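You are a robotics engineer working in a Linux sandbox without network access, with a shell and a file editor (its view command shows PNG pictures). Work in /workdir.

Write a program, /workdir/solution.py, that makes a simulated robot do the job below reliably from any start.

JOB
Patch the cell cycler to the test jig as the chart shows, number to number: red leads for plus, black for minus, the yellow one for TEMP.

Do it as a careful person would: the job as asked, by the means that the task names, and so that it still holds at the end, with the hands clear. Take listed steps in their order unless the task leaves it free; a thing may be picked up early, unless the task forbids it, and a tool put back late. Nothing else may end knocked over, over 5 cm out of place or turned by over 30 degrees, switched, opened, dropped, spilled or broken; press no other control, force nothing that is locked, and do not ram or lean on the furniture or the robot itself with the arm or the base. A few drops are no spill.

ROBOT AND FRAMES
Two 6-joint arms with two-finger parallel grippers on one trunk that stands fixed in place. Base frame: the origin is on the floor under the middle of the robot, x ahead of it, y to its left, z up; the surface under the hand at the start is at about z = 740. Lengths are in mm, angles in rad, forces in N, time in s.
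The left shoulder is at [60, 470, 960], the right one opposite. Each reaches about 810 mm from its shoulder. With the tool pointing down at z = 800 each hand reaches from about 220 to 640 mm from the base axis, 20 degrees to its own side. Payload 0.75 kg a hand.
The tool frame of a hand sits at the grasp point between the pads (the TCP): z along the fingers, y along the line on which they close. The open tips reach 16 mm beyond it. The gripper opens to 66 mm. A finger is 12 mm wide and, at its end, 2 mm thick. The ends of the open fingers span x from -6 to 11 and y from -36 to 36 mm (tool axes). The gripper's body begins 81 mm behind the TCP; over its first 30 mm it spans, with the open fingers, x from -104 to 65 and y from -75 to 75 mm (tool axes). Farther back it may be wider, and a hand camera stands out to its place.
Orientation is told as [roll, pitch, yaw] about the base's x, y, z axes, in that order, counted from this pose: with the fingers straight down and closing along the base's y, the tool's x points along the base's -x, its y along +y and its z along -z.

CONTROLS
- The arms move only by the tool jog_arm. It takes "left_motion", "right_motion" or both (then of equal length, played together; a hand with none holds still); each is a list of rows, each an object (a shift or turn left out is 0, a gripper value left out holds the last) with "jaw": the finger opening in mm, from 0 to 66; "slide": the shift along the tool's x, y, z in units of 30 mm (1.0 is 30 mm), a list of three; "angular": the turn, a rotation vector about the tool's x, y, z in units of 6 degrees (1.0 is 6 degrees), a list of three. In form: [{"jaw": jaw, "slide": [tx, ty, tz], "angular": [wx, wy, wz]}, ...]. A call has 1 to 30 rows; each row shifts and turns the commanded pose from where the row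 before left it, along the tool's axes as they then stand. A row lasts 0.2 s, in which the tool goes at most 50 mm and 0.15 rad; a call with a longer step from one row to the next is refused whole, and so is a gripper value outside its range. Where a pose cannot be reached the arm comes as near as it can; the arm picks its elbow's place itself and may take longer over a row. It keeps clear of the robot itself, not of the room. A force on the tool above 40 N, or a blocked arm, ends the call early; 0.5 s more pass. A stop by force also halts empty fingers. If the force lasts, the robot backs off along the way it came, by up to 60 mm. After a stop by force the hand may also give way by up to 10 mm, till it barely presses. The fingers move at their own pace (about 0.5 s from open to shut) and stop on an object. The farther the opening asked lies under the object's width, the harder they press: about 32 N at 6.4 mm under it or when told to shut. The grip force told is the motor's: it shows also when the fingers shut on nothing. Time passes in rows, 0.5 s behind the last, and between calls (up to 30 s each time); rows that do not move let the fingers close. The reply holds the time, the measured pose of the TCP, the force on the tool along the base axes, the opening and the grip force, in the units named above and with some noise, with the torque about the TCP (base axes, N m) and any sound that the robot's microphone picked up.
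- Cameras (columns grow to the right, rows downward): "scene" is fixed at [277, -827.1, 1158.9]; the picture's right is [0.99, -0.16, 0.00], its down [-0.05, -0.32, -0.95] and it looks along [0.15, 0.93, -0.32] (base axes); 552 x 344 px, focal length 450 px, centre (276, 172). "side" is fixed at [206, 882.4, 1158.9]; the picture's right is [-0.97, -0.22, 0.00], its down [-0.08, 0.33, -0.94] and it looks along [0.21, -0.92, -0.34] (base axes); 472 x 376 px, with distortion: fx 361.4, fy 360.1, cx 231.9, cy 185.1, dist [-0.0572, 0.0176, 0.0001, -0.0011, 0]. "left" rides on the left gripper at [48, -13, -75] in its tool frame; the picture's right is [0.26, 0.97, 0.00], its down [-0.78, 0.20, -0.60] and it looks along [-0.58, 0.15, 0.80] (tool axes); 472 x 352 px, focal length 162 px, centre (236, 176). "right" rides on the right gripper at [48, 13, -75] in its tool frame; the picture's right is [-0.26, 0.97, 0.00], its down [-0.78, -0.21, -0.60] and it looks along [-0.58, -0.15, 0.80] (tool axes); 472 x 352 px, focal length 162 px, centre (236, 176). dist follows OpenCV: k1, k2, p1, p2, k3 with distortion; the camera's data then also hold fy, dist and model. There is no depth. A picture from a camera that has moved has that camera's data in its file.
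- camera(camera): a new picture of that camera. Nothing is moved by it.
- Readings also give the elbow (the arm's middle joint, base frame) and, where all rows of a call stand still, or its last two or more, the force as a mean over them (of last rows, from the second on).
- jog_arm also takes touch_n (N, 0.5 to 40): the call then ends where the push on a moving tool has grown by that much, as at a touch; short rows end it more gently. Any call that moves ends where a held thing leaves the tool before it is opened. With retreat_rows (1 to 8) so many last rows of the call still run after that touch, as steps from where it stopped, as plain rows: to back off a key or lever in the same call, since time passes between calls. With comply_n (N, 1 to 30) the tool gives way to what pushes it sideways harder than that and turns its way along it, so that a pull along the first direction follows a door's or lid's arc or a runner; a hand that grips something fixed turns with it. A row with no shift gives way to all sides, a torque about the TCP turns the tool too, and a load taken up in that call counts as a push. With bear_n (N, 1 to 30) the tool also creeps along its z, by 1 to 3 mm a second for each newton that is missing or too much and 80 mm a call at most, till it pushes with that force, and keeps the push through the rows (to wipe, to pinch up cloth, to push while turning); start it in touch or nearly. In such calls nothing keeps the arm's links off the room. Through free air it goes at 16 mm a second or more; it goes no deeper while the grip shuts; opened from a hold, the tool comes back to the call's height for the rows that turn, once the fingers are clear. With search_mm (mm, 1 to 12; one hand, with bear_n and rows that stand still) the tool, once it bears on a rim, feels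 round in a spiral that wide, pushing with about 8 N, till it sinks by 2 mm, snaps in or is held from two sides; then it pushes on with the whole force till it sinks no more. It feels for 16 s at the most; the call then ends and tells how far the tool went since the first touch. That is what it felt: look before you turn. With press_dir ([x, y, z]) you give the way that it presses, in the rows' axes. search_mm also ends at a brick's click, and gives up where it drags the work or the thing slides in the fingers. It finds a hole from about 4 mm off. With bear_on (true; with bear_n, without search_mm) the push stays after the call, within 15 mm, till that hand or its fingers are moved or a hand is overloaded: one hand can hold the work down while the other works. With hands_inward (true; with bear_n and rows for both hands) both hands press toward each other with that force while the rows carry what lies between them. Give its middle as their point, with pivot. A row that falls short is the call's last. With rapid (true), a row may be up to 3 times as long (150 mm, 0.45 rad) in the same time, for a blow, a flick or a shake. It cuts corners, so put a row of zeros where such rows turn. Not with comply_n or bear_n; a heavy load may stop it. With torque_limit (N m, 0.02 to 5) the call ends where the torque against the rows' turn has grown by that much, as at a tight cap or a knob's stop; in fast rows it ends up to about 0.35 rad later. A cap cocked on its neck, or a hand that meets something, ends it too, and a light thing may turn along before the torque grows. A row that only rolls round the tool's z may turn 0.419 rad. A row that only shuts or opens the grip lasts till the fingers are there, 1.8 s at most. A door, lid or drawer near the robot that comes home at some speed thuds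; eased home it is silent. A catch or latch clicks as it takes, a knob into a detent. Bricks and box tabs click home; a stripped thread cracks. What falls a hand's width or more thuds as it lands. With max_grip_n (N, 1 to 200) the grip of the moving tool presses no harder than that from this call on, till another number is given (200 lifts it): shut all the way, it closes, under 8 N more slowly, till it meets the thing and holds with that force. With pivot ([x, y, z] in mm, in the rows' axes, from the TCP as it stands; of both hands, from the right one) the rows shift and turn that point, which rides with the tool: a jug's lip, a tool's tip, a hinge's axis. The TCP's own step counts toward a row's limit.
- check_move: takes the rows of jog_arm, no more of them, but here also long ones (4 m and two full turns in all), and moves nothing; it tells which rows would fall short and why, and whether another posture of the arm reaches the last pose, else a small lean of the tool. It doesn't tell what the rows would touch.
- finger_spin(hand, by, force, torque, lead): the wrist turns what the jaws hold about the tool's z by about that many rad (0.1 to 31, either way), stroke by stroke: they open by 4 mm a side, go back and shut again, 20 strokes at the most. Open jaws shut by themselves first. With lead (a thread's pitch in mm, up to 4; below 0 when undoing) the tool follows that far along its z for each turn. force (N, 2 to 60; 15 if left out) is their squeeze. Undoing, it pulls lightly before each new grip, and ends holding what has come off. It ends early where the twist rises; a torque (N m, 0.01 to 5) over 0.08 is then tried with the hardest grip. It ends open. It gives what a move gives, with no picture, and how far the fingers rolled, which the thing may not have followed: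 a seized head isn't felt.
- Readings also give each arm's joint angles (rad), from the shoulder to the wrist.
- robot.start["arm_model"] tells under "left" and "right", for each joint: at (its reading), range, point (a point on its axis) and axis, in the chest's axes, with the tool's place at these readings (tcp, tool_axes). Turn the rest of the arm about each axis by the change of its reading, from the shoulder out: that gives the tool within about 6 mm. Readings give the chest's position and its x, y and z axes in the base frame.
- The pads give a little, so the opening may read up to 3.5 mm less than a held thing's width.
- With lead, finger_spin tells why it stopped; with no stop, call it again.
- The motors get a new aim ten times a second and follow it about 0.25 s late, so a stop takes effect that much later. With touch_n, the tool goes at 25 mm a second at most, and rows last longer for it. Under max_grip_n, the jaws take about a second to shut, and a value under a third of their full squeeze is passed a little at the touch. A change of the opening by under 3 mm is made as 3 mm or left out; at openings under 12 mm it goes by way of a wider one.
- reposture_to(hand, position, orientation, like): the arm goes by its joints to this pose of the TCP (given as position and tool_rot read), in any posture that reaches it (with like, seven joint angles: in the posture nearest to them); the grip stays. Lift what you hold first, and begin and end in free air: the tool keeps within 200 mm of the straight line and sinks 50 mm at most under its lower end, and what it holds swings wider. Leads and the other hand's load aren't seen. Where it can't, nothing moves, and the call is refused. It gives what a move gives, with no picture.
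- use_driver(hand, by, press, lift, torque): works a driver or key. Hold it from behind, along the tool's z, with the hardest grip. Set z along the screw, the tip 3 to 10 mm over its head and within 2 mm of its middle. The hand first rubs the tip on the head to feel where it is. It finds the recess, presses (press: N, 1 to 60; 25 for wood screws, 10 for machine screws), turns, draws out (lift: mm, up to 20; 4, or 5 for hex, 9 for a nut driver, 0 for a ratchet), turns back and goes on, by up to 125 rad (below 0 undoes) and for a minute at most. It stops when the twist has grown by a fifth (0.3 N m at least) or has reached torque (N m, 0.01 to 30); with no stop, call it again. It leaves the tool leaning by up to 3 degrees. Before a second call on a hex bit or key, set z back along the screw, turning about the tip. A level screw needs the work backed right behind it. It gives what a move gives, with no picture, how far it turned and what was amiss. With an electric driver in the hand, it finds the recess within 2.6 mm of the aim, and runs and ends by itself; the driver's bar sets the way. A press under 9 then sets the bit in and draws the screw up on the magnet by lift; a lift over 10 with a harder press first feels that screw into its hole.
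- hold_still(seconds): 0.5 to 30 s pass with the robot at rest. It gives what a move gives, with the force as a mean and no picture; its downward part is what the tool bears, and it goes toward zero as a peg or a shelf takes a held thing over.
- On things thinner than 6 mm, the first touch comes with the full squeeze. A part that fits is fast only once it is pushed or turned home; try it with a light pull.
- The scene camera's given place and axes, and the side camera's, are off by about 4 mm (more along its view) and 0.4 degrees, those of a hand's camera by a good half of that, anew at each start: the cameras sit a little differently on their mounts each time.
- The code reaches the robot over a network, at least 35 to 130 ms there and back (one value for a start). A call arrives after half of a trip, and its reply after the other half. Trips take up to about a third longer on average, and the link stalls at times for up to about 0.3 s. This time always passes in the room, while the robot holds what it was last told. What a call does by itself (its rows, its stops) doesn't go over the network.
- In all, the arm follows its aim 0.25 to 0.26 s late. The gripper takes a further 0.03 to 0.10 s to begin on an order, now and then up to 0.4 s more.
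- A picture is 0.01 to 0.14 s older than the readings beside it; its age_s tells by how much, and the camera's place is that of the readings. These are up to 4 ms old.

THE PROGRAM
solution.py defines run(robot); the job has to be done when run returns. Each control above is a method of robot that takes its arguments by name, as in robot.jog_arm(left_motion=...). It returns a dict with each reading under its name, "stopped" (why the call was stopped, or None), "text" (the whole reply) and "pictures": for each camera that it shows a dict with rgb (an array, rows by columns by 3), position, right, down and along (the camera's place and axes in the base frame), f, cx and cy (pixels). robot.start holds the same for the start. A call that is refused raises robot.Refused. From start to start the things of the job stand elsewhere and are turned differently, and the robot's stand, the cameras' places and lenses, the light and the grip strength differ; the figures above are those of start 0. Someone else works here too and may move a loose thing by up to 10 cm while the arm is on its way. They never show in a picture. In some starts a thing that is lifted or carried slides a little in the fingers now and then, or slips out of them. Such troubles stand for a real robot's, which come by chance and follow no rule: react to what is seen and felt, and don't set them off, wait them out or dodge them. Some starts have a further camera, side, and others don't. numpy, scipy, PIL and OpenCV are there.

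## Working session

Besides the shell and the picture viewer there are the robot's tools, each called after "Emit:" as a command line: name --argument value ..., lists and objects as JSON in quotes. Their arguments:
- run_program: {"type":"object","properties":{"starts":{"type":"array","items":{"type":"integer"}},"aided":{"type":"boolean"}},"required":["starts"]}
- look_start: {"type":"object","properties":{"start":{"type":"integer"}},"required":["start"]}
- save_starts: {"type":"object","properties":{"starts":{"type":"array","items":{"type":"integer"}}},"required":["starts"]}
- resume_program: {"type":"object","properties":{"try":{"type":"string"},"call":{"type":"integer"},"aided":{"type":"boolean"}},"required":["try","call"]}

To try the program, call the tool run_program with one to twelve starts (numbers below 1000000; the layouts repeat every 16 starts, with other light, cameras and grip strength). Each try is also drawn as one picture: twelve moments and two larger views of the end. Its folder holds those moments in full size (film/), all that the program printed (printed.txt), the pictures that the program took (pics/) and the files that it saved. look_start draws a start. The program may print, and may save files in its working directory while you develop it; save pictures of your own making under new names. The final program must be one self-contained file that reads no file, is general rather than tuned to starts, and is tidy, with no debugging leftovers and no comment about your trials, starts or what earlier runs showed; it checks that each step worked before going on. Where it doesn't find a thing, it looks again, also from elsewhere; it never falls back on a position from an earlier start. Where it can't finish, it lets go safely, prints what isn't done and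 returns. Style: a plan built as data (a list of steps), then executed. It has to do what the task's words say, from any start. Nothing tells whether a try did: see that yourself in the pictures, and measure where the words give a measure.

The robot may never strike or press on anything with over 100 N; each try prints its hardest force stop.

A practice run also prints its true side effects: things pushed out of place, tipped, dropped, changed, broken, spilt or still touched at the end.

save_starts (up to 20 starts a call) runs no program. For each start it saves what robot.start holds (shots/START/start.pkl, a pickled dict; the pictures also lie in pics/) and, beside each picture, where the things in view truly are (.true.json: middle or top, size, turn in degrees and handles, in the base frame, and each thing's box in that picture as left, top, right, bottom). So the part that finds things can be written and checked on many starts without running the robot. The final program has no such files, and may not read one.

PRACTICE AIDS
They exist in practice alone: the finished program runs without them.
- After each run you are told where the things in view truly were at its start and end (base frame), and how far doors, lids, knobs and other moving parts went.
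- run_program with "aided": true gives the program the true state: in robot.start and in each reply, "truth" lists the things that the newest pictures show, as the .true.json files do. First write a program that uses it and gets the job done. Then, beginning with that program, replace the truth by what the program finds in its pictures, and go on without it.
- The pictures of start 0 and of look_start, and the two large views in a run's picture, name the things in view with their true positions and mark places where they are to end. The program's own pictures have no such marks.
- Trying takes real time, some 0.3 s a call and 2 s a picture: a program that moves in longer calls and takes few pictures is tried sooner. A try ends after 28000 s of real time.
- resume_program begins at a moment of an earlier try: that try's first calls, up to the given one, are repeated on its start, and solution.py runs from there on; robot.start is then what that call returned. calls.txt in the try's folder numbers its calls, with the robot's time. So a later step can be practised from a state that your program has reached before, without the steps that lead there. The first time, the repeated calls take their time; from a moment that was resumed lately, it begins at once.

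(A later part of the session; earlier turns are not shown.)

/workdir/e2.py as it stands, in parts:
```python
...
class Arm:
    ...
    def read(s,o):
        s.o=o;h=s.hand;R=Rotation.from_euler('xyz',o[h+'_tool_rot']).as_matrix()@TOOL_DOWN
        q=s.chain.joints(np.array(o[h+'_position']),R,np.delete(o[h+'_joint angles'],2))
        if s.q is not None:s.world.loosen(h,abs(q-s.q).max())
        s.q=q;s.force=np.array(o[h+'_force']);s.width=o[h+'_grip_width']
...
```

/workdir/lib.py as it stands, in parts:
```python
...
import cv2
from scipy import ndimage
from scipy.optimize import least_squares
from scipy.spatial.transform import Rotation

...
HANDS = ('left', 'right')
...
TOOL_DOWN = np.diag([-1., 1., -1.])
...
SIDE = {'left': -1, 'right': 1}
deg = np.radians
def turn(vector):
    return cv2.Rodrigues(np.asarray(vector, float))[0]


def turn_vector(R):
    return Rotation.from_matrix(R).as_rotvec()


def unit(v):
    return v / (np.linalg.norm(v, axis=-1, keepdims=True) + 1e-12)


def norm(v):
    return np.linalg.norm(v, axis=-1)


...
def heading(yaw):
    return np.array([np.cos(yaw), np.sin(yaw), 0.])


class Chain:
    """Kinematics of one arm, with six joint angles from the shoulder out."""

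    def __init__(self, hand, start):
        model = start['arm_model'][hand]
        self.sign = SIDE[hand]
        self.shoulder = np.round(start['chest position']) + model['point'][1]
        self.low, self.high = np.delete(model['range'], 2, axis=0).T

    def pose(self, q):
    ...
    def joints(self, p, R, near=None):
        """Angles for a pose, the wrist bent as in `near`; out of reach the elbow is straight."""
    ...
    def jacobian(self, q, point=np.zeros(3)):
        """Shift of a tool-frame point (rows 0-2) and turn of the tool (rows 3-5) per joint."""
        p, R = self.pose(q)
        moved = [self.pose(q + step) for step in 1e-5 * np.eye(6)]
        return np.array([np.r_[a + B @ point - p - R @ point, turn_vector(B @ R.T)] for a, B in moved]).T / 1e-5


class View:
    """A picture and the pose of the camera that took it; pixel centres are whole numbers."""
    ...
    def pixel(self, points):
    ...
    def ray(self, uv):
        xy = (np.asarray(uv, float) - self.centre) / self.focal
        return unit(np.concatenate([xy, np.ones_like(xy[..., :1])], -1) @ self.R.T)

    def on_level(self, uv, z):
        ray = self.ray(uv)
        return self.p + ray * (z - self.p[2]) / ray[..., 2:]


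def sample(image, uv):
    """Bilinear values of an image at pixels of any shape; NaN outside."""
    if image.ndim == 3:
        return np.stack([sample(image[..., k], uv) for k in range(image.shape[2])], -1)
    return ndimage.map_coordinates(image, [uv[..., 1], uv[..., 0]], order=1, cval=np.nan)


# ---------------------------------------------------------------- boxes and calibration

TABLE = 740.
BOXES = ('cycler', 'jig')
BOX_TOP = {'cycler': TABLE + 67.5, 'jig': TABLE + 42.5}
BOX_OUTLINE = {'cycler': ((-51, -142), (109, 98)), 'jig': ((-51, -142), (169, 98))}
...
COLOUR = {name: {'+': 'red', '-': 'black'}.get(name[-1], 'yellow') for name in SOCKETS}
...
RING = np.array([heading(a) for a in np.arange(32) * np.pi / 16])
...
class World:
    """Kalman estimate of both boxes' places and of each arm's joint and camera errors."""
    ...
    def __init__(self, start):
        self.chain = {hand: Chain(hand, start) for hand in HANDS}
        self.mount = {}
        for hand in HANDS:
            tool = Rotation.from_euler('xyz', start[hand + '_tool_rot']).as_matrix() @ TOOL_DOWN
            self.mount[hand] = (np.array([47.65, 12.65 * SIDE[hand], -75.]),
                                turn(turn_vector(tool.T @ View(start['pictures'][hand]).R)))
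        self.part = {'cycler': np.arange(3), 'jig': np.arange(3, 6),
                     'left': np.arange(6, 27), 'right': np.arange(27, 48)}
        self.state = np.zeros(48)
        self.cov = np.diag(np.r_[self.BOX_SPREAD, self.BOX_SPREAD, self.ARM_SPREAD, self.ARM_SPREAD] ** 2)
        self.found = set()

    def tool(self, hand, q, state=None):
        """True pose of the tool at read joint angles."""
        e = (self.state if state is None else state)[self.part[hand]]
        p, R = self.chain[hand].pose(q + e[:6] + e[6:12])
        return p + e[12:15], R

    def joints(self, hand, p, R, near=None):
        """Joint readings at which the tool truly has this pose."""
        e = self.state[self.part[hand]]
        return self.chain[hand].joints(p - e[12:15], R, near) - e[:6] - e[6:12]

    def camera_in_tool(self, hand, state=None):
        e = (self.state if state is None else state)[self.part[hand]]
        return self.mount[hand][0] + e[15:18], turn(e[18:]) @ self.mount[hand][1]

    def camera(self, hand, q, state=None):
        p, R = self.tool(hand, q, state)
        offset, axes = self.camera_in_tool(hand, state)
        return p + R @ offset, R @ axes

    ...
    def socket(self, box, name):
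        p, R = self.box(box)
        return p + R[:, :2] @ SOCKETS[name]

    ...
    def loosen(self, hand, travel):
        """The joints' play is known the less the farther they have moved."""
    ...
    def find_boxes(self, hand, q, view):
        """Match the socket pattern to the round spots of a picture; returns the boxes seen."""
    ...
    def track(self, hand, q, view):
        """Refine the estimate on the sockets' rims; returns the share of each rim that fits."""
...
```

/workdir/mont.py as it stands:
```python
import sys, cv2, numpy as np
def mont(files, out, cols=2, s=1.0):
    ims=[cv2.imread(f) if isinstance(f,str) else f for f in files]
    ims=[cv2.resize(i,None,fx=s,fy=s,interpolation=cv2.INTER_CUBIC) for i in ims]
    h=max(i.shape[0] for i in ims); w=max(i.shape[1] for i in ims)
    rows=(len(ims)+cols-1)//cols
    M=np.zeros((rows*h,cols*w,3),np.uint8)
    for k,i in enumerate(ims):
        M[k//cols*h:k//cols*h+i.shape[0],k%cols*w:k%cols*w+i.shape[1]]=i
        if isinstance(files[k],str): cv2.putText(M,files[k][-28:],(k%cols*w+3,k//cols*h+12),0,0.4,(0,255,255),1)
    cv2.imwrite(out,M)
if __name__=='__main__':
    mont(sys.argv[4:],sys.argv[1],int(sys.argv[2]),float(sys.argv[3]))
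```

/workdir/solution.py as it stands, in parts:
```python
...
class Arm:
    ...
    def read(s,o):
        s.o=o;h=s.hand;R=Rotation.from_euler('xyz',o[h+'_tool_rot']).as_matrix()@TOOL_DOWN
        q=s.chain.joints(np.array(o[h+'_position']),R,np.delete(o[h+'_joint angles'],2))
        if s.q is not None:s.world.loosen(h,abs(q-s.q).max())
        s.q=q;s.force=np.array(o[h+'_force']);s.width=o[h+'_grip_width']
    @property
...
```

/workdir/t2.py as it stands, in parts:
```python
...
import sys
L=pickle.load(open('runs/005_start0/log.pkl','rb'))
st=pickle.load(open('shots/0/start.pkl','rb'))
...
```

```bash
cd /workdir; python - <<'E'
import re
s=open('src/10_geom.py').read()
i=s.index('def sample(')
s=s[:i]+'''def sample(image, uv):
    """Bilinear values of an image at pixels of any shape; NaN outside."""
    count = uv[..., 0].size
    grid = np.zeros((count // 512 + 1, 512, 2), np.float32)
    grid.reshape(-1, 2)[:count] = np.clip(uv, -9, 9999).reshape(-1, 2)
    values = cv2.remap(image, grid, None, cv2.INTER_LINEAR, borderValue=(np.nan,) * 4)
    return values.reshape(-1, *image.shape[2:])[:count].reshape(uv.shape[:-1] + image.shape[2:])


'''
s=s.replace('from scipy import ndimage\nfrom scipy.optimize import least_squares\n','')
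open('src/10_geom.py','w').write(s)
E
cat > src/30_plugs.py <<'E'
# ---------------------------------------------------------------- seeing plugs

PIN_TIP, BODY_FRONT, PLUG_END = 26., 12., -26.   # along a plug, from its middle
PLUG_RADIUS = 6.2

# A finger as two convex pieces: tool x, distance outward from the pad, tool z.
FINGER = [np.array(piece, float) for piece in (
    [(8, 0, 16), (-4, 0, 16), (8, 2.5, 16), (-4, 2.5, 16), (19, 5.5, -38), (19, 22, -38),
     (-29, 8, -57), (-29, 28, -57), (12, 8, -60), (12, 28, -60)],
    [(19, 5.5, -38), (19, 24, -38), (26, 6, -47), (26, 28, -47), (27, 7, -56), (27, 30, -56),
     (20, 8, -80), (20, 30, -80), (-29, 8, -57), (-29, 28, -57), (-29, 8, -100), (-29, 30, -100)])]

# Stretches of a plug's outline: along, across, and the outward direction in the same terms.
OUTLINE = np.array(
    [[(s, side * PLUG_RADIUS, 0, side) for s in along]
     for along in ((-16, -12, -8, -4), (1, 4, 7, 10)) for side in (-1, 1)]
    + [[(s, side * r, 0, side) for s, r in ((-20, 4.2), (-22, 3.7), (-24, 3.2), (-27.5, 2.1))] for side in (-1, 1)]
    + [[(BODY_FRONT, side * r, 1, 0) for r in (3., 3.6, 4.2, 4.8)] for side in (-1, 1)]
    + [[(s, side * 2., 0, side) for s in (17, 19, 21)] + [(PIN_TIP - .1, side * .5, 1, 0)] for side in (-1, 1)])
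PIN = slice(8, 10)
SCATTER = np.random.default_rng(0).uniform(-1, 1, (240, 5)) * (np.arange(240) > 0)[:, None]


def ramp(value, low, high):
    return np.clip((value - low) / (high - low), 0, 1)


def colour_maps(rgb):
    """For each lead colour, how much every pixel looks like it (0 to 1)."""
    r, g, b = np.moveaxis(cv2.GaussianBlur(rgb, (0, 0), .6) + 6, -1, 0)
    hue = (g - b) / np.maximum(r - b, 1)
    return {'red': ramp(r / g, 1.15, 1.6) * ramp(r / b, 1.1, 1.4) * ramp(hue, .5, .3),
            'yellow': ramp(g / b, 1.2, 1.55) * ramp(r / g, .8, .95) * ramp(hue, .35, .55),
            'black': (ramp(g / r, 1.75, 1.35) * ramp(r / g, 1.6, 1.25) * ramp(b / r, 1.9, 1.5)
                      * ramp(g / b, 1.5, 1.25) * ramp(g, 140, 95))}


def finger_mask(picture, camera, opening):
    """Pixels that the hand's own fingers cover."""
    view = View(picture, camera)
    mask = np.zeros(view.rgb.shape[:2], np.uint8)
    for side in (-1, 1):
        for piece in FINGER:
            corners = view.pixel((piece + opening / 2 * Y) * [1, side, 1])
            cv2.fillConvexPoly(mask, cv2.convexHull(np.round(corners).astype(np.int32)), 1)
    return mask > 0


class Plug:
    """A plug's colour, its middle, the direction of its pin and how well it was seen."""

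    def __init__(self, colour, centre, axis, score=0.):
        self.colour, self.centre, self.axis, self.score = colour, centre, axis, score

    def at(self, along):
        return self.centre + along * self.axis

    def seen_from(self, p, R):
        return Plug(self.colour, R.T @ (self.centre - p), R.T @ self.axis, self.score)

    @property
    def yaw(self):
        return np.arctan2(self.axis[1], self.axis[0])


class HandView(View):
    """A hand camera's picture, prepared for matching plugs; the fingers are left out."""

    def __init__(self, picture, pose, camera, opening):
        super().__init__(picture, pose)
        hidden = np.where(finger_mask(picture, camera, opening), np.nan, 0).astype(np.float32)
        self.shade = np.log(cv2.GaussianBlur(self.rgb, (0, 0), .5) + 15) + hidden[..., None]
        self.like = {colour: like + hidden for colour, like in colour_maps(self.rgb).items()}

    def evidence(self, colour, centres, axes, gap):
        """Per pose and point of the outline: how clearly the picture shows that edge (0 to 1)."""
        across = unit(np.cross(axes, centres - self.p))
        lip = np.cross(axes, across) * np.sign(((centres - self.p) * axes).sum(1) + BODY_FRONT)[:, None]
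        frame = np.stack([axes, across, lip], 1)
        s, t, ds, dt = OUTLINE.reshape(-1, 4).T
        bulge = np.sqrt(PLUG_RADIUS ** 2 - t * t) * (s == BODY_FRONT)

        def values(image, outward):
            points = centres[:, None] + np.c_[s + outward * ds, t + outward * dt, bulge] @ frame
            return sample(image, self.pixel(points).reshape(-1, *OUTLINE.shape[:2], 2))

        contrast = norm(values(self.shade, gap) - values(self.shade, -gap))
        like = values(self.like[colour], -2.2)
        beyond = np.nan_to_num(values(self.like[colour], 2.6))
        like = like * (1 - .5 * beyond)
        like[:, PIN] = 1 - .7 * like[:, PIN]
        return like * np.tanh(contrast / .3) * (1 + .2 * contrast)

    def match(self, colour, centres, axes, gap=1.8):
        """How well plugs at these poses fit the picture; about 1 for a clear one."""
        parts = np.nan_to_num(self.evidence(colour, centres, axes, gap), nan=.25).mean(-1)
        return np.exp(np.log(parts + .05).mean(-1)) - .05

    def refine(self, plug, shifts, leans=()):
        """The best fitting pose within the given shifts of the middle and changes of the axis."""
        shifts, leans = np.array(shifts), np.reshape(leans, (-1, 3))
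        centre, axis = plug.centre, plug.axis
        for scale, gap in ((1, 1.8), (.6, 1.5), (.35, 1.1), (.2, .8), (.1, .7)):
            centres = centre + scale * SCATTER[:, :len(shifts)] @ shifts
            axes = unit(axis + scale * SCATTER[:, 5 - len(leans):] @ leans)
            best = np.argsort(-self.match(plug.colour, centres, axes, gap))[:5]
            centre, axis = centres[best].mean(0), unit(axes[best].mean(0))
        return Plug(plug.colour, centre, axis, self.match(plug.colour, centre[None], axis[None])[0])

    def lying_plugs(self, colour, level, inside):
        """Plugs of one colour on a level surface, at places for which inside() holds."""
        size = self.focal[0] / max(self.p[2] - level, 60)
        solid = cv2.blur(np.nan_to_num(self.like[colour]), (int(6 * size) | 1,) * 2) > .6
        stride = max(1, int(2.4 * size))
        seeds = np.argwhere(solid[::stride, ::stride])[:, ::-1] * stride
        seeds = self.on_level(seeds[self.ray(seeds)[:, 2] < -.55], level + PLUG_RADIUS)
        seeds = seeds[inside(seeds)]
        around = sample(self.shade, self.pixel(seeds[:, None] + 10 * RING))
        apart = np.nan_to_num(norm(around - sample(self.shade, self.pixel(seeds))[:, None]), nan=1) > .2
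        along = np.nan_to_num(sample(self.like[colour], self.pixel(seeds[:, None] + 9 * RING))) > .4
        seed, way = np.nonzero(np.roll(apart, 8, 1) & np.roll(apart, -8, 1) & along & np.roll(along, 16, 1))
        centres, axes, plugs = seeds[seed], RING[way], []
        score = self.match(colour, centres, axes) if len(seed) else np.zeros(1)
        while score.max() > .35:
            k = score.argmax()
            plug = self.refine(Plug(colour, centres[k], axes[k]), [2 * X, 2 * Y], .12 * np.cross(Z, axes[k]))
            offset = centres - centres[k]
            score[(abs(offset @ axes[k]) < 28) & (norm(np.cross(offset, axes[k])) < 8)] = 0
            plugs.append(plug)
        return plugs


E
cat src/[123]*.py > lib.py
cat > dbg.py <<'E'
from lib import *
import pickle,time,glob,sys
from mont import mont
np.set_printoptions(precision=2,suppress=True,linewidth=200)
def draw(v,plugs,s=2,txt=None):
    im=cv2.resize(np.asarray(v.picture['rgb'])[...,::-1].copy(),None,fx=s,fy=s,interpolation=cv2.INTER_CUBIC)
    f=lambda u:tuple(np.round((np.asarray(u)+.5)*s-.5).astype(int).clip(-5000,5000).tolist())
    for p in plugs:
        ac=unit(np.cross(p.axis,p.centre-v.p))
        for a,t,_,_ in OUTLINE.reshape(-1,4):cv2.circle(im,f(v.pixel(p.at(a)+t*ac)),int(s>3),(255,255,0),-1)
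        cv2.circle(im,f(v.pixel(p.at(26))),2,(255,0,255),-1);cv2.putText(im,'%s%d'%(p.colour[0],100*p.score),f(v.pixel(p.at(32))),0,.4,(0,255,255))
    if txt:cv2.putText(im,txt,(3,12),0,.45,(0,255,255))
    return im
def views(run):
    L=pickle.load(open(run+'/log.pkl','rb'));W=World(L[0][1])
    for i,(tag,o) in enumerate(L):
        if tag=='cam':
            W.state=o['state'];v=HandView(o['pic'],W.camera(o['hand'],o['q']),W.camera_in_tool(o['hand']),o['width']);v.o=o;v.W=W;v.i=i
            yield v
E
cat > t3.py <<'E'
from dbg import *
ims=[]
for r in sorted(glob.glob('runs/009*')):
    for k,v in enumerate(views(r)):
        if k in (4,10):
            t=time.time();P=[p for c in('red','black','yellow') for p in v.lying_plugs(c,TABLE,lambda p:(p[:,0]>200)&(p[:,0]<480)&(p[:,1]<350))]
            print(r,k,round(time.time()-t,2),sorted(round(float(p.score),2) for p in P));ims.append(draw(v,P,2,r)[60:460])
mont(ims,'v/m.png',2,1)
E
python t3.py
```

```text
runs/009_start18 4 1.15 [0.38, 0.4, 0.4, 0.4, 0.42, 0.45, 0.56, 0.91, 0.96, 0.96, 0.96, 1.0, 1.01, 1.13, 1.14, 1.15, 1.15, 1.16, 1.17, 1.17, 1.2, 1.2, 1.21]
runs/009_start18 10 0.71 [0.36, 0.38, 0.38, 0.38, 0.38, 0.39, 0.43, 0.44, 0.45, 0.46, 0.5, 0.58, 0.75, 0.91, 0.92, 0.92, 0.94, 1.12, 1.13, 1.14, 1.14, 1.19, 1.2]
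runs/009_start19 4 0.72 [0.37, 0.41, 0.44, 0.46, 0.49, 0.81, 0.97, 0.99, 1.0, 1.01, 1.01, 1.03, 1.03, 1.03, 1.15, 1.18, 1.19, 1.19, 1.22, 1.22, 1.23]
runs/009_start19 10 0.39 [0.4, 0.41, 0.41, 0.49, 0.91, 0.91, 0.96, 0.97, 0.97, 0.99, 0.99, 1.1, 1.13, 1.16, 1.19, 1.21]
runs/009_start21 4 0.93 [0.37, 0.38, 0.41, 0.41, 0.42, 0.43, 0.44, 0.51, 0.67, 0.78, 0.79, 0.8, 0.83, 0.83, 0.85, 0.9, 0.94, 1.04, 1.11, 1.12, 1.14, 1.17, 1.17, 1.17, 1.19, 1.21]
runs/009_start21 10 0.48 [0.42, 0.43, 0.44, 0.45, 0.66, 0.86, 0.91, 0.93, 0.96, 0.97, 1.15, 1.15, 1.16, 1.16, 1.22, 1.22]
runs/009_start23 4 0.94 [0.34, 0.38, 0.38, 0.39, 0.41, 0.43, 0.44, 0.44, 0.46, 0.46, 0.54, 0.72, 0.77, 0.85, 0.9, 1.0, 1.01, 1.02, 1.03, 1.11, 1.17, 1.17, 1.18, 1.19, 1.21, 1.23, 1.24, 1.24]
runs/009_start23 10 0.5 [0.39, 0.43, 0.45, 0.47, 0.53, 0.53, 0.72, 0.82, 0.92, 0.92, 0.95, 0.95, 0.99, 1.05, 1.07, 1.11, 1.13, 1.21]
runs/009_start26 4 0.87 [1.04, 1.04, 1.05, 1.06, 1.07, 1.09, 1.15, 1.15, 1.16, 1.16, 1.18, 1.19, 1.2, 1.23, 1.23, 1.23]
runs/009_start26 10 0.5 [0.39, 0.4, 0.43, 0.48, 0.92, 0.95, 0.96, 0.99, 1.03, 1.12, 1.13, 1.13, 1.14, 1.19, 1.2]
runs/009_start31 4 0.97 [0.39, 0.42, 0.44, 0.45, 0.45, 0.88, 0.92, 0.95, 0.98, 1.0, 1.02, 1.03, 1.12, 1.13, 1.13, 1.13, 1.14, 1.18, 1.19, 1.2, 1.22]
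runs/009_start31 10 0.54 [0.43, 0.45, 0.46, 0.88, 0.9, 0.99, 1.0, 1.06, 1.06, 1.15, 1.16, 1.16, 1.16, 1.2, 1.2]
```

View /workdir/v/m.png

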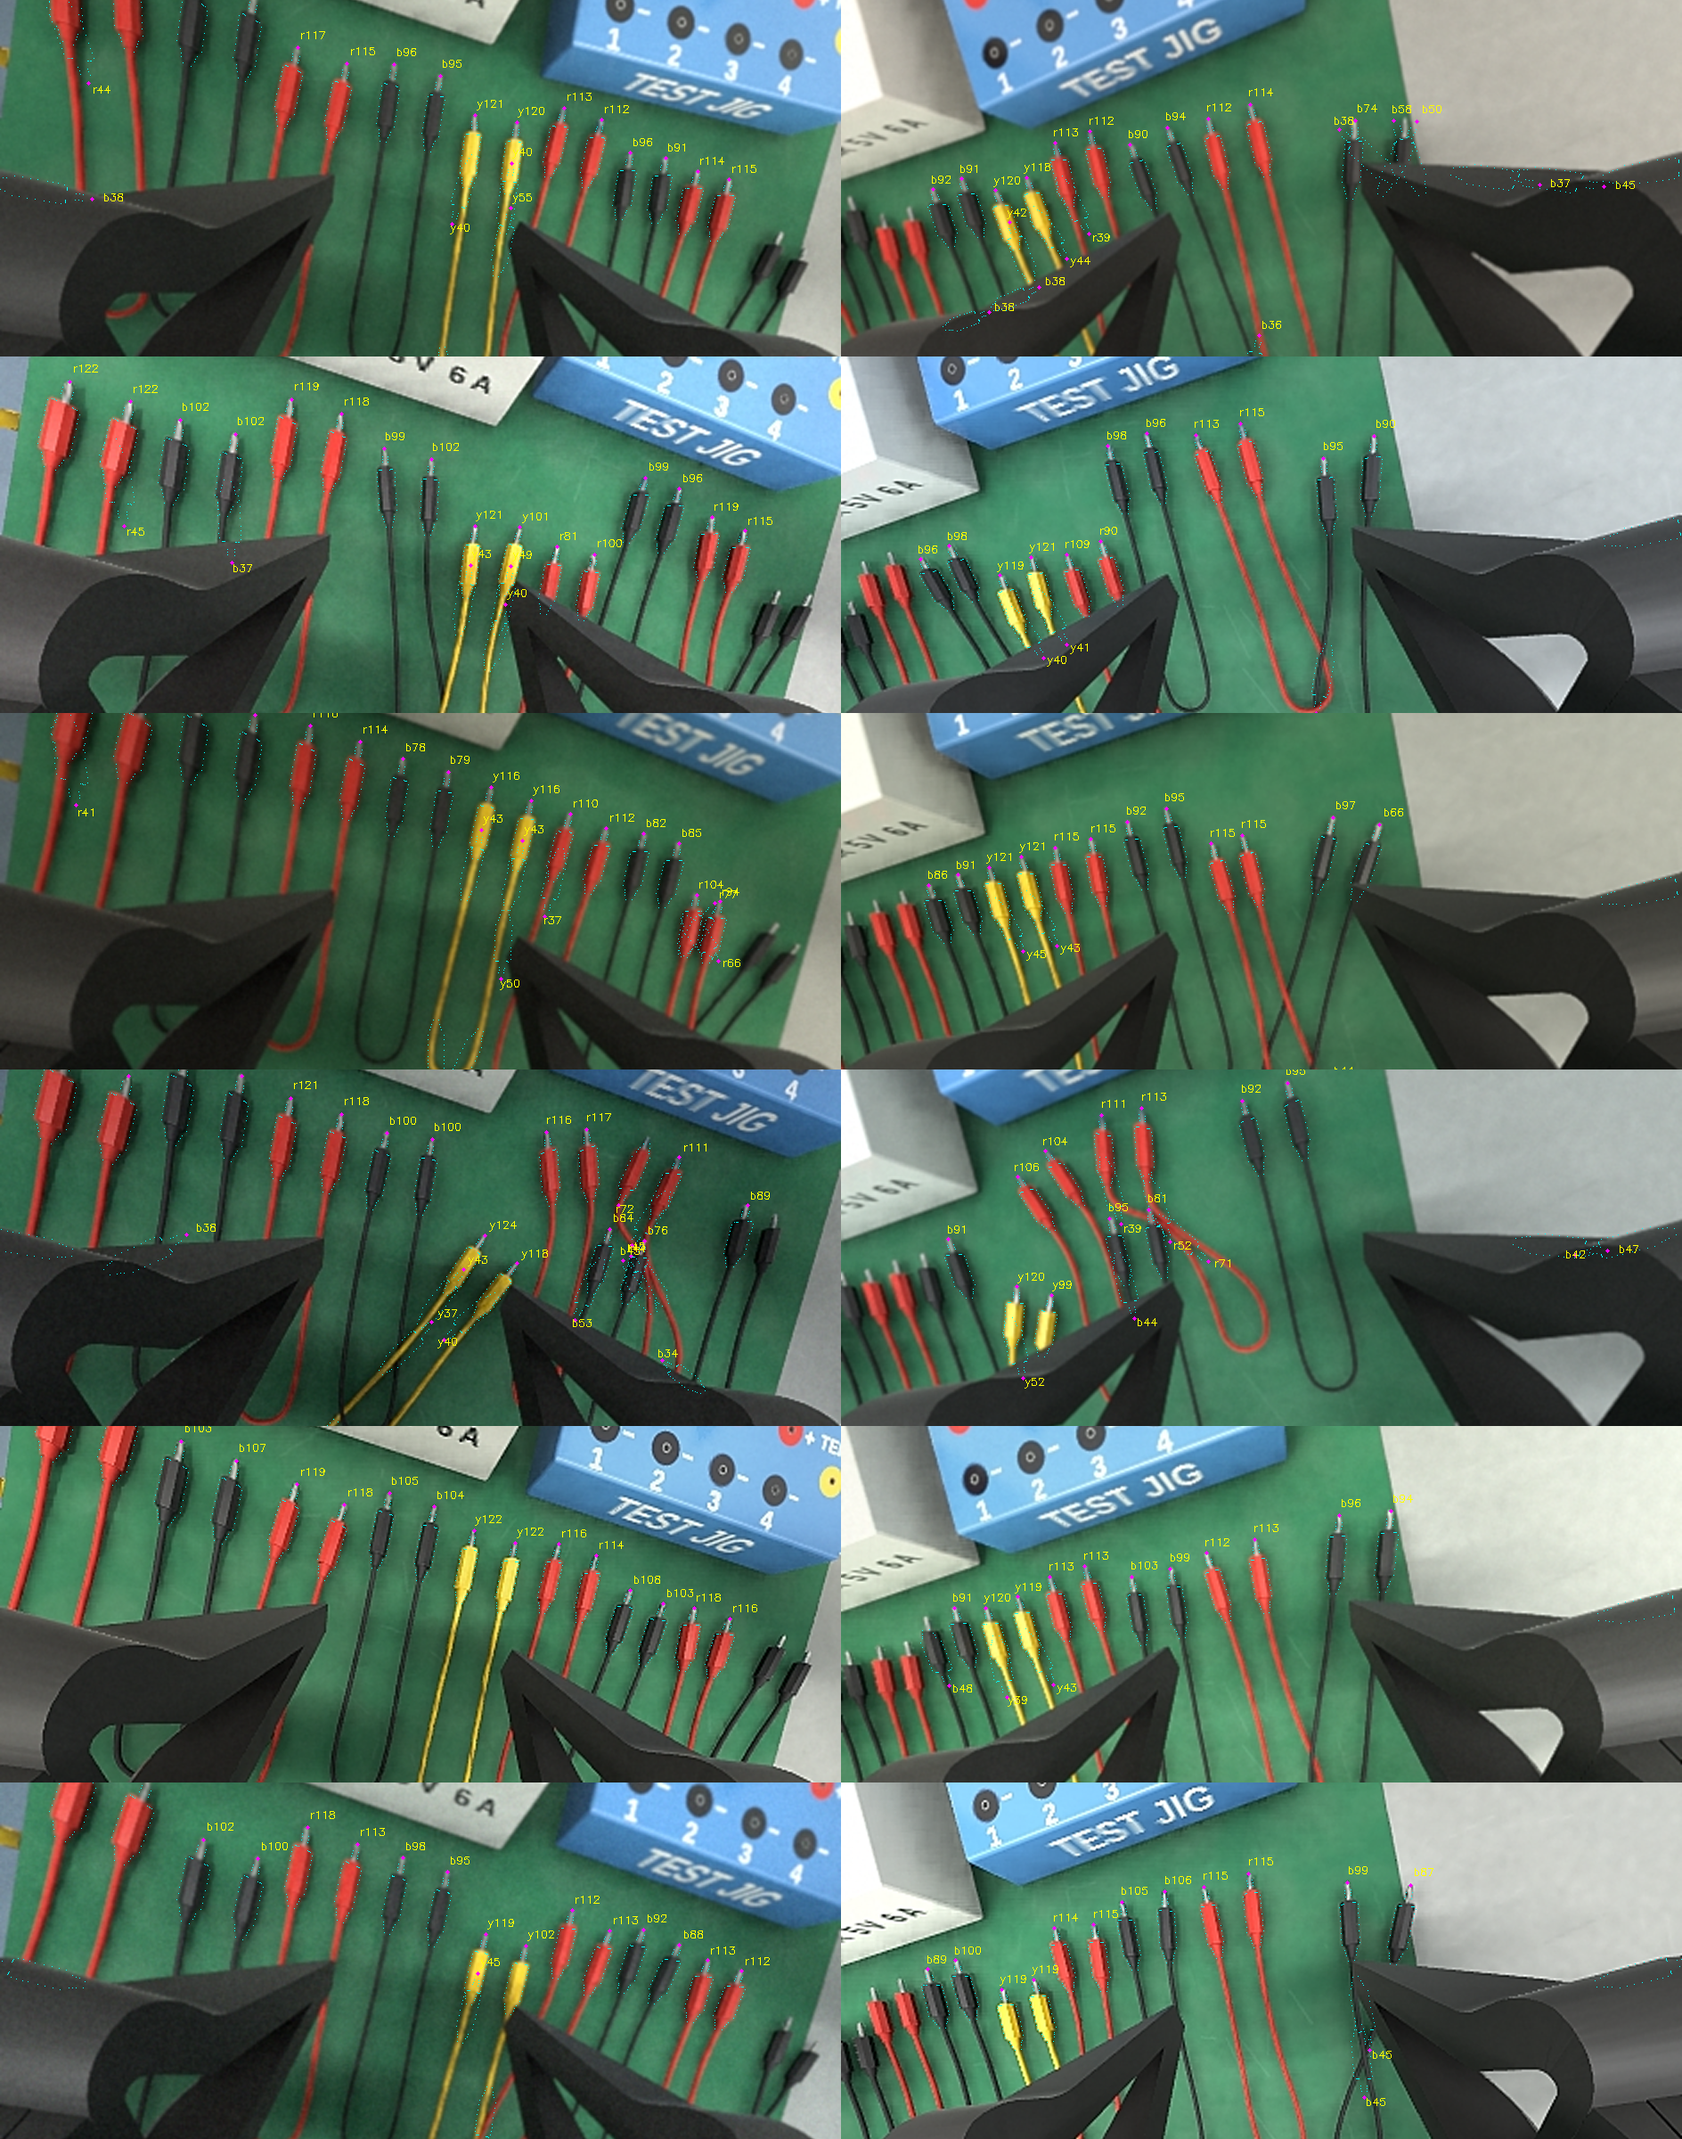

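```bash
cd /workdir; python - <<'E'
s=open('src/30_plugs.py').read()
i=s.index("        centres, axes, plugs = seeds[seed]")
s=s[:i]+'''        centres, axes, plugs = seeds[seed], RING[way], []
        score = self.match(colour, centres, axes) if len(seed) else np.zeros(1)
        while score.max() > .45:
            k = score.argmax()
            ways = [self.refine(Plug(colour, centres[k] + shift * axes[k], way * axes[k]),
                                [2.5 * X, 2.5 * Y], .12 * np.cross(Z, axes[k])) for way, shift in ((1, 0), (-1, -8))]
            plugs.append(max(ways, key=lambda plug: plug.score + .3 * self.shine(plug)))
            offset = centres - centres[k]
            score[(abs(offset @ axes[k]) < 28) & (norm(np.cross(offset, axes[k])) < 8)] = 0
        return [plug for plug in plugs if plug.score > SEEN]

    def shine(self, plug):
        """How much whiter the pin is than the body."""
        pin, body = (sample(self.shade, self.pixel(plug.at(np.c_[along]))).min(1).mean()
                     for along in ([16, 19, 22], [-9, -3, 3]))
        return np.nan_to_num(pin - body)

    def hanging_plug(self, colour, near, width, height):
        """The plug that hangs pin down within a given distance of a place."""
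        ahead = unit(near - self.p)
        side = unit(np.cross(Z, ahead))
        grid = np.mgrid[-width:width:2., -height:height:2.].reshape(2, -1).T
        seeds = near + grid @ [side, Z]
        body = sample(self.like[colour], self.pixel(seeds[:, None] + np.c_[[-6, 0, 6, 12]] * Z))
        beside = sample(self.shade, self.pixel(seeds[:, None] + np.c_[[-11, 11]] * side))
        apart = np.nan_to_num(norm(beside - sample(self.shade, self.pixel(seeds))[:, None]), nan=.3).min(1)
        seeds = seeds[np.argsort(-np.nan_to_num(body).mean(1) * np.minimum(apart, .4))[:500]]
        stretch = 1 + np.arange(-width, width + 1, 7)[:, None, None] / norm(near - self.p)
        centres = (self.p + stretch * (seeds - self.p)).reshape(-1, 3)
        best = centres[self.match(colour, centres, np.tile(-Z, (len(centres), 1))).argmax()]
        return self.refine(Plug(colour, best, -Z), [7 * unit(best - self.p), 1.5 * side, 1.5 * Z], .07 * side)


'''
s=s.replace("PLUG_RADIUS = 6.2\n","PLUG_RADIUS = 6.2\nSEEN = .58                                       # least score of a match that counts\n")
open('src/30_plugs.py','w').write(s)
E
cat > src/40_arms.py <<'E'
# ---------------------------------------------------------------- moving the arms

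TILT = deg(33)                                               # of a held plug against the tool's x
STIFFNESS = 1000. * np.array([350, 200, 600, 100, 150, 40])  # N mm per rad, for each joint
STILL = np.array([.4, .4, .6, 4, 2, 4]) / 1000               # joint steps too small to be worth taking


class Mishap(Exception):
    """Something did not work; the step goes on from whatever the hands then hold."""


def picking(yaw, tilt=TILT):
    """Tool axes to take a lying plug; the camera is on the pin's side and looks down."""
    return turn(yaw * Z) @ turn(-tilt * Y) @ turn(np.pi * Z) @ TOOL_DOWN


def plugging(yaw):
    """Tool axes to hold a plug pin down; the camera is underneath and looks ahead."""
    return turn(yaw * Z) @ turn((TILT - np.pi / 2) * Y) @ TOOL_DOWN


class Arm:
    """One arm: its readings, the joint angles it aims at, and the plug it holds (tool frame)."""

    def __init__(self, robot, world, hand):
        self.robot, self.world, self.hand = robot, world, hand
        self.chain, self.inward = world.chain[hand], SIDE[hand]
        self.other = self.plug = self.q = None
        self.read(robot.start)
        self.aim = self.q

    def read(self, reply):
        p, angles, joints, self.force, self.opening = (
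            np.array(reply[f'{self.hand}_{key}'])
            for key in ('position', 'tool_rot', 'joint angles', 'force', 'grip_width'))
        q = self.chain.joints(p, Rotation.from_euler('xyz', angles).as_matrix() @ TOOL_DOWN, np.delete(joints, 2))
        if self.q is not None:
            self.world.loosen(self.hand, abs(q - self.q).max())
        self.q = q

    @property
    def pose(self):
        return self.world.tool(self.hand, self.q)

    @property
    def tip(self):
        p, R = self.pose
        return p + R @ self.plug.at(PIN_TIP)

    def look(self, find=False):
        picture = self.robot.camera(camera=self.hand)['pictures'][self.hand]
        view = HandView(picture, self.world.camera(self.hand, self.q),
                        self.world.camera_in_tool(self.hand), self.opening)
        view.boxes = self.world.find_boxes(self.hand, self.q, view) if find else []
        view.rims = self.world.track(self.hand, self.q, view)
        return view

    def reaches(self, p, R):
        q = self.world.joints(self.hand, p, R)
        return q[2] > .45 and (q > self.chain.low + .05).all() and (q < self.chain.high - .05).all()

    def lag(self, q):
        """Reading minus aim of each joint, after it rose (row 0) or fell (row 1)."""
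        reach = norm((self.chain.pose(q)[0] - self.chain.shoulder)[:2])
        sag = [np.interp(reach, (350, 550, 680), values) for values in ((-1, 2.5, 8), (28, 41, 58))]
        return np.array([[-3, sag[0], -3, -5, -8, -6], [4, sag[1], 15, 7, 6, 7]]) / 1000

    def aims(self, path):
        """Aims that lead the joints along a path in spite of their friction."""
        q, lag, aims = self.q, self.q - self.aim, []
        for goal in path:
            moves = abs(goal - q) > STILL
            q, lag = np.where(moves, goal, q), np.where(moves, np.where(goal > q, *self.lag(goal)), lag)
            aims.append(q - lag)
        return aims

    def line(self, p, R, count):
        p0, R0 = self.pose
        spin, path = turn_vector(R0.T @ R), [self.q]
        for u in eased(count):
            path.append(self.world.joints(self.hand, p0 + u * (p - p0), R0 @ turn(u * spin), path[-1]))
        return path[1:]

    def rows(self, aims):
        (p, R), rows = self.chain.pose(self.aim), []
        for to, axes in map(self.chain.pose, aims):
            spin = turn_vector(R.T @ axes)
            count = 1 + int(max(norm(to - p) / 48, norm(spin) / .145))
            rows += [{'slide': ((R @ turn(spin * k / count)).T @ (to - p) / count / 30).tolist(),
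                      'angular': (spin / count / deg(6)).tolist()} for k in range(count)]
            p, R = to, axes
        return rows

    def note(self, reply):
        """Take in a reply; a stop or a lost plug is a mishap."""
        lost = False
        for arm in (self, self.other):
            arm.read(reply)
            if arm.plug and arm.opening < 2:
                arm.plug, lost = None, True
        if reply['stopped']:
            for arm in (self, self.other):
                arm.aim = arm.q - arm.lag(arm.q).mean(0)
                with suppress(self.robot.Refused):
                    arm.read(arm.reposture(arm.aim))
        if lost or reply['stopped']:
            raise Mishap(reply['stopped'] or 'a plug slipped from the fingers')
        return reply

    def reposture(self, aim):
        p, R = self.chain.pose(aim)
        reply = self.robot.reposture_to(
            hand=self.hand, position=p.tolist(), like=np.insert(aim, 2, 0).tolist(),
            orientation=Rotation.from_matrix(R @ TOOL_DOWN).as_euler('xyz').tolist())
        self.aim = aim
        return reply

    def travel(self, p, R):
        """Go by the joints, through free air."""
        q = self.world.joints(self.hand, np.asarray(p, float), R)
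        try:
            self.note(self.reposture(self.aims([q])[0]))
        except self.robot.Refused:
            jog({self: self.aims([self.q + u * (q - self.q) for u in eased(3 + int(10 * abs(q - self.q).max()))])})

    def move(self, p, R=None, **options):
        return move({self: (np.asarray(p, float), self.pose[1] if R is None else R)}, **options)

    def jaw(self, opening):
        if opening:
            self.plug = None
        jog({self: [self.aim]}, opening)

    def pressing(self, q, force):
        """The aim with which the fingertips, standing at q, bear straight down with this force."""
        J = self.chain.jacobian(q, 12 * Z)
        sinking = np.linalg.lstsq(J, np.r_[-Z, 0, 0, 0], rcond=None)[0] * np.sign(force)
        rose, fell = self.lag(q)
        lag = (rose + fell) / 2 + (rose - fell) / 2 * np.clip(sinking / STILL * 4, -1, 1)
        return q - lag - force * J[2] / STIFFNESS

    def press(self, *forces):
        return jog({self: [self.pressing(self.q, force) for force in forces]})


def eased(count):
    u = np.arange(1, count + 1) / count
    return u * u * (3 - 2 * u)


def jog(aims, jaw=None):
    """Play each given arm's aims, all at the same time."""
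    rows = {arm.hand + '_motion': arm.rows(path) for arm, path in aims.items()}
    count = max(map(len, rows.values()))
    grip = {} if jaw is None else {'jaw': jaw}
    rows = {key: [{**row, **grip} for row in some + [{}] * (count - len(some))] for key, some in rows.items()}
    for arm, path in aims.items():
        arm.aim = path[-1]
    for first in range(0, count, 30):
        reply = arm.note(arm.robot.jog_arm(**{key: some[first:first + 30] for key, some in rows.items()}))
    return reply


def move(goals, step=25, jaw=None):
    """Take each given arm along a straight line to its pose."""
    count = 3 + int(max(max(1.5 * norm(p - arm.pose[0]) / step, 11 * norm(turn_vector(arm.pose[1].T @ R)))
                        for arm, (p, R) in goals.items()))
    return jog({arm: arm.aims(arm.line(p, R, count)) for arm, (p, R) in goals.items()}, jaw)


E
sed -i '1i from contextlib import suppress\n' src/10_geom.py
cat > src/50_job.py <<'E'
# ---------------------------------------------------------------- the job

HELD_AXIS = np.array([np.cos(TILT), 0, np.sin(TILT)])
HELD_DEPTH = np.cross(HELD_AXIS, Y)
HELD_CENTRE = 12 * HELD_AXIS + 7 * HELD_DEPTH
HANDOVER = np.array([360., 40., 835.])
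LOOKOUTS = [('left', 335, 200), ('right', 335, -110), ('left', 260, 130), ('right', 260, -170)]


class Job:
    def __init__(self, robot):
        self.robot, self.world = robot, World(robot.start)
        self.arms = {hand: Arm(robot, self.world, hand) for hand in HANDS}
        left, right = self.arms.values()
        left.other, right.other = right, left
        self.box = dict(zip((left, right), BOXES))

    def park(self, arm):
        arm.travel([330, 40 - 290 * arm.inward, 930], plugging(0))

    def survey(self):
        for arm in self.arms.values():
            arm.move([330, -300 * arm.inward, 1000])
        for arm, y in zip(self.arms.values(), (170, -100)):
            s = -arm.inward
            arm.travel([490, y - s * 50, 920], picking(-.2 * s))
            arm.look(True)
            arm.move([470, y + s * 40, 880], picking(.5 * s, TILT - .15))
            arm.look(True)
            arm.move([480, y - s * 110, 880], picking(-.4 * s))
            arm.look(True)
            self.park(arm)

    def free(self, points):
        ok = (points[:, 0] > 190) & (points[:, 1] < 360)
        for box in BOXES:
            p, R = self.world.box(box)
            local = ((points - p) @ R)[:, :2]
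            ok &= ~((local > BOX_OUTLINE[box][0]) & (local < BOX_OUTLINE[box][1])).all(1)
        return ok

    def take_lead(self, name):
        colour = COLOUR[name]
        if any(arm.plug for arm in self.arms.values()):
            return
        for hand, x, y in LOOKOUTS:
            arm = self.arms[hand]
            arm.travel([x, y, 880], picking(0))
            arm.jaw(66)
            plugs = [p for p in arm.look().lying_plugs(colour, TABLE, self.free)
                     if (p.centre[1] - 20) * arm.inward < 40 and arm.reaches(p.centre, picking(p.yaw))]
            if plugs:
                return self.pick(arm, max(plugs, key=lambda p: p.score - .001 * abs(p.centre[1] - 40)))
            self.park(arm)
        raise Mishap(f'no {colour} lead found')

    def pick(self, arm, plug):
        for height, radius in ((55, 25), (13, 8), (-2, 6)):
            R = picking(plug.yaw)
            arm.move(plug.at(-12) + (9.4 + height) * Z, R, jaw=23)
            view = arm.look()
            if height > 0:
                found = view.lying_plugs(plug.colour, TABLE, lambda p: norm(p - plug.centre) < radius)
                if not found:
                    raise Mishap('the plug is not where it was seen')
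                plug = min(found, key=lambda p: norm(p.centre - plug.centre))
        plug = view.refine(plug, [2 * X, 2 * Y], .05 * np.cross(Z, plug.axis))
        self.grip(arm, plug)
        p = arm.pose[0]
        arm.move(p + 120 * Z)
        arm.move([400, .6 * p[1] + .4 * (40 - 80 * arm.inward), 1170], picking(.3 * arm.inward))

    def grip(self, arm, plug):
        held = plug.seen_from(*arm.pose)
        arm.jaw(0)
        if not 8.5 < arm.opening < 13:
            arm.jaw(25)
            raise Mishap('the fingers missed the plug')
        held.centre[1], held.axis = 0, unit(held.axis * [1, 0, 1])
        arm.plug = held

    def check_grip(self, arm):
        view = arm.look()
        view.p, view.R = self.world.camera_in_tool(arm.hand)
        arm.plug = view.refine(arm.plug, [3 * arm.plug.axis, 3 * Y], .03 * Y)
        return view

    def take_other_end(self, name):
        holder = next(arm for arm in self.arms.values() if arm.plug)
        taker = holder.other
        if taker.plug:
            return
        above = HANDOVER + [-10, -35 * holder.inward, 330]
        holder.travel(above, plugging(.5 * holder.inward))
        yaw = .4 * taker.inward
        R = plugging(yaw)
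        taker.move(HANDOVER - 80 * heading(yaw) + 50 * Z, R, jaw=66)
        plug = taker.look().hanging_plug(COLOUR[name], HANDOVER, 70, 30)
        for back, width in ((30, 14), (0, 7), (0, 7)):
            if plug.score < SEEN:
                raise Mishap('the hanging plug is not in sight')
            taker.move(plug.centre - R @ HELD_CENTRE - back * heading(yaw), R, jaw=44, step=15)
            plug = taker.look().hanging_plug(COLOUR[name], plug.centre, width, 7)
        self.grip(taker, plug)

    def over(self, arm, name, offset):
        R = plugging(0 if arm.hand == 'left' else .15)
        return self.world.socket(self.box[arm], name) + offset - R @ arm.plug.at(PIN_TIP), R

    def carry(self, name):
        left, right = self.arms.values()
        x = self.world.socket('cycler', name)[0], self.world.socket('jig', name)[0]
        ways = [([420 - x[0], 0, 75], [420 - x[1], 0, 100])]
        if COLOUR[name] == 'red':
            ways += [([60, 0, 75], [10, 0, 90]), ([60, 0, 12], [10, 0, 12])]
        elif COLOUR[name] == 'black':
            ways += [([-50, 0, 12], [-60, 0, 12])]
        else:
            ways += [([-20, 0, 65], [-80, 0, 30]), ([0, 0, 65], [-60, 0, 12])]
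        for a, b in ways + [([0, 0, 10], [0, 0, 10])]:
            move({left: self.over(left, name, a), right: self.over(right, name, b)})

    def find_hole(self, arm, name):
        box = self.box[arm]
        self.check_grip(arm)
        grid = np.mgrid[-7:7.1:.25, -5:5.1:.25].transpose(1, 2, 0)
        belief = (1 + ((grid / [1.6, 1.]) ** 2).sum(-1) / 4) ** -3
        bias = np.zeros(3)
        for attempt in range(14):
            blurred = cv2.GaussianBlur(belief, (0, 0), 3)
            offset = np.r_[grid.reshape(-1, 2)[blurred.argmax()], 0]
            path = [self.world.joints(arm.hand, *self.over(arm, name, offset - bias + h * Z), arm.q)
                    for h in (7, 7, 5, 3.5, 2.5)]
            jog({arm: arm.aims(path)})
            if attempt < 2:
                arm.look()
            miss = arm.tip - self.world.socket(box, name) - offset
            p, R = arm.pose
            q = self.world.joints(arm.hand, p - miss, R, arm.q)
            aim = arm.aims([q])[0]
            jog({arm: [aim + arm.pressing(q, f) - arm.pressing(q, .01) for f in (.01, 3, 6, 9)]})
            at = arm.tip - self.world.socket(box, name)
            print('hop', arm.hand, offset[:2], miss, at, arm.force)
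            if at[2] < -3:
                return
            if at[2] < -.8:
                arm.press(10)
                if arm.tip[2] - BOX_TOP[box] < -3:
                    return
            bias += .7 * (miss - 2.5 * Z)
            belief *= 1 - .9 * np.exp(-(norm(grid - at[:2]) / 1.5) ** 4)
        raise Mishap('the pin did not find the hole')

    def find_holes(self, name):
        for arm in self.arms.values():
            self.find_hole(arm, name)

    def push_home(self, name):
        for arm in self.arms.values():
            for force in (12, 17, 22, 26, 30):
                reply = arm.press(force - 3, force)
                print('push', arm.hand, force, arm.tip - self.world.socket(self.box[arm], name), arm.force, 'snap' in reply['text'])
                if 'snap' in reply['text']:
                    break
            else:
                arm.press(0)
                raise Mishap('the plug did not snap in')
            arm.press(0)

    def let_go(self, name):
        for arm in self.arms.values():
            arm.plug = None
        jog({arm: [arm.aim] for arm in self.arms.values()}, 26)
        move({arm: (arm.pose[0] - 50 * arm.pose[1][:, 2], arm.pose[1]) for arm in self.arms.values()})
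        move({arm: (np.array([330, 40 - 290 * arm.inward, 930]), plugging(0)) for arm in self.arms.values()})


E
cat > dev.py <<'E'

import pickle,time,traceback,zlib
np.set_printoptions(precision=1,suppress=True,linewidth=200)
LOG=[];T0=time.time()
def wrap_(cls,name,after):
    f=getattr(cls,name)
    def g(s,*a,**k):
        r=f(s,*a,**k);after(s,r,*a,**k);return r
    setattr(cls,name,g)
def _look(s,v,*a,**k):
    v.tag=len(LOG);v.found=[]
    LOG.append(('cam',dict(pic=v.picture,hand=s.hand,q=s.q,state=s.world.state.copy(),width=s.opening,where=traceback.extract_stack()[-3].name,found=v.found,held=s.plug and vars(s.plug).copy(),call=CALLS[0])))
wrap_(Arm,'look',_look)
def _hang(v,p,c,near,*a):
    v.found.append(vars(p).copy());print('  hang',v.tag,p.centre,p.centre-near,(p.axis*57)[:2],round(p.score,2))
wrap_(HandView,'hanging_plug',_hang)
def _lying(v,P,*a):
    v.found+=[vars(p).copy() for p in P];print('  lying',v.tag,[(p.centre.round().astype(int).tolist(),round(np.degrees(p.yaw)),round(float(p.score),2)) for p in P])
wrap_(HandView,'lying_plugs',_lying)
def _h(p):return p and (np.array([p.centre@HELD_AXIS,p.centre[1],p.centre@HELD_DEPTH,p.axis[1]*57,p.axis@HELD_DEPTH*57]),round(float(p.score),2))
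wrap_(Job,'grip',lambda s,r,arm,*a,**k:print('  grip',arm.hand,_h(arm.plug),arm.opening))
wrap_(Job,'check_grip',lambda s,r,arm,*a,**k:print('  check',len(LOG)-1,arm.hand,_h(arm.plug),arm.opening))
CALLS=[0]
class Spy:
    def __init__(s,r):s.r=r;s.start=r.start;s.Refused=r.Refused;LOG.append(('start',r.start))
    def __getattr__(s,n):
        def f(**k):
            try:o=getattr(s.r,n)(**k)
            except s.r.Refused as e:
                print('  REFUSED',n,str(e)[:200]);raise
            CALLS[0]+=1
            if n!='camera':
                LOG.append((n,{a:b for a,b in o.items() if a not in('pictures','truth','text')}))
                x=[l for l in o['text'].split('\n') if not l.startswith(('left_','right_','chest','time_s','left joints','right joints'))]
                if (x and x!=['heard: snap']) or o['stopped']:print('  NOTE',CALLS[0],n,o['stopped'],x)
            return o
        return f
def snap(robot,cams=('scene','side')):
    for k in cams:
        if k in robot.start['pictures']:LOG.append(('fixed',dict(pic=robot.camera(camera=k)['pictures'][k],name=k)))
def finish():
    print('real s',round(time.time()-T0));pickle.dump(LOG,open('log.pkl','wb'));print('\n'*3000)
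E
cat > r1.py <<'E'
def run(robot):
  robot=Spy(robot)
  try:
    j=Job(robot);j.survey()
    for name in '1+ 2+ 3+ 4+ 4- 3- 2- 1- TEMP'.split():
        for st in (j.take_lead,j.take_other_end,j.carry,j.find_holes,j.push_home,j.let_go):
            print('==',name,st.__name__,CALLS[0]);st(name)
            if st==j.carry:snap(robot)
        a=j.arms['left'];a.travel([470,70,920],picking(-.25));a.look();j.park(a)
  except Exception:
    print(traceback.format_exc());snap(robot);[a.look() for a in j.arms.values()]
  finish()
E
cat > mk.sh <<'E'
cd /workdir; cat src/[1-5]*.py > lib.py; cat src/*.py dev.py $1 > solution.py; python -c "import solution"
E
sh mk.sh r1.py
```

```text
(no output)
```

Emit:
run_program --starts '[0]' --aided true

```text
start 0: the program ran to its end; ended at 123 s after 86 calls; force stops 0; side effects: patch red a is still touched; patch red b is still touched; picture: runs/010_start0/film.png
truly, at the start (base frame, mm): red lead middle [297.0, 329.0, 742.0]; red plug middle [412.0, 335.0, 746.0], turned 85.0 degrees; red plug middle [409.0, 302.0, 746.0], turned 85.0 degrees; black lead middle [304.0, 254.0, 742.0]; black plug middle [418.0, 265.0, 746.0], turned 88.0 degrees; black plug middle [417.0, 232.0, 746.0], turned 88.0 degrees; red lead middle [312.0, 187.0, 742.0]; red plug middle [425.0, 200.0, 746.0], turned 88.0 degrees; red plug middle [425.0, 167.0, 746.0], turned 88.0 degrees; black lead middle [284.0, 102.0, 742.0]; black plug middle [397.0, 129.0, 746.0], turned 97.0 degrees; black plug middle [397.0, 96.0, 746.0], turned 90.0 degrees; yellow lead middle [296.0, 57.0, 743.0]; yellow plug middle [407.0, 63.0, 746.0], turned 82.0 degrees; yellow plug middle [411.0, 29.0, 746.0], turned 84.0 degrees; red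 lead middle [312.0, -16.0, 742.0]
truly, at the end (base frame, mm): red lead middle [297.0, 329.0, 742.0]; red plug middle [412.0, 335.0, 746.0], turned 85.0 degrees; red plug middle [409.0, 302.0, 746.0], turned 85.0 degrees; black lead middle [304.0, 254.0, 742.0]; black plug middle [418.0, 265.0, 746.0], turned 88.0 degrees; black plug middle [417.0, 232.0, 746.0], turned 88.0 degrees; red lead middle [312.0, 187.0, 742.0]; red plug middle [425.0, 200.0, 746.0], turned 88.0 degrees; red plug middle [425.0, 167.0, 746.0], turned 88.0 degrees; black lead middle [284.0, 102.0, 742.0]; black plug middle [397.0, 129.0, 746.0], turned 97.0 degrees; black plug middle [397.0, 96.0, 746.0], turned 90.0 degrees; yellow lead middle [296.0, 58.0, 743.0]; yellow plug middle [407.0, 63.0, 746.0], turned 82.0 degrees; yellow plug middle [411.0, 30.0, 746.0], turned 80.0 degrees; red lead middle [564.0, 142.0, 837.0]
```

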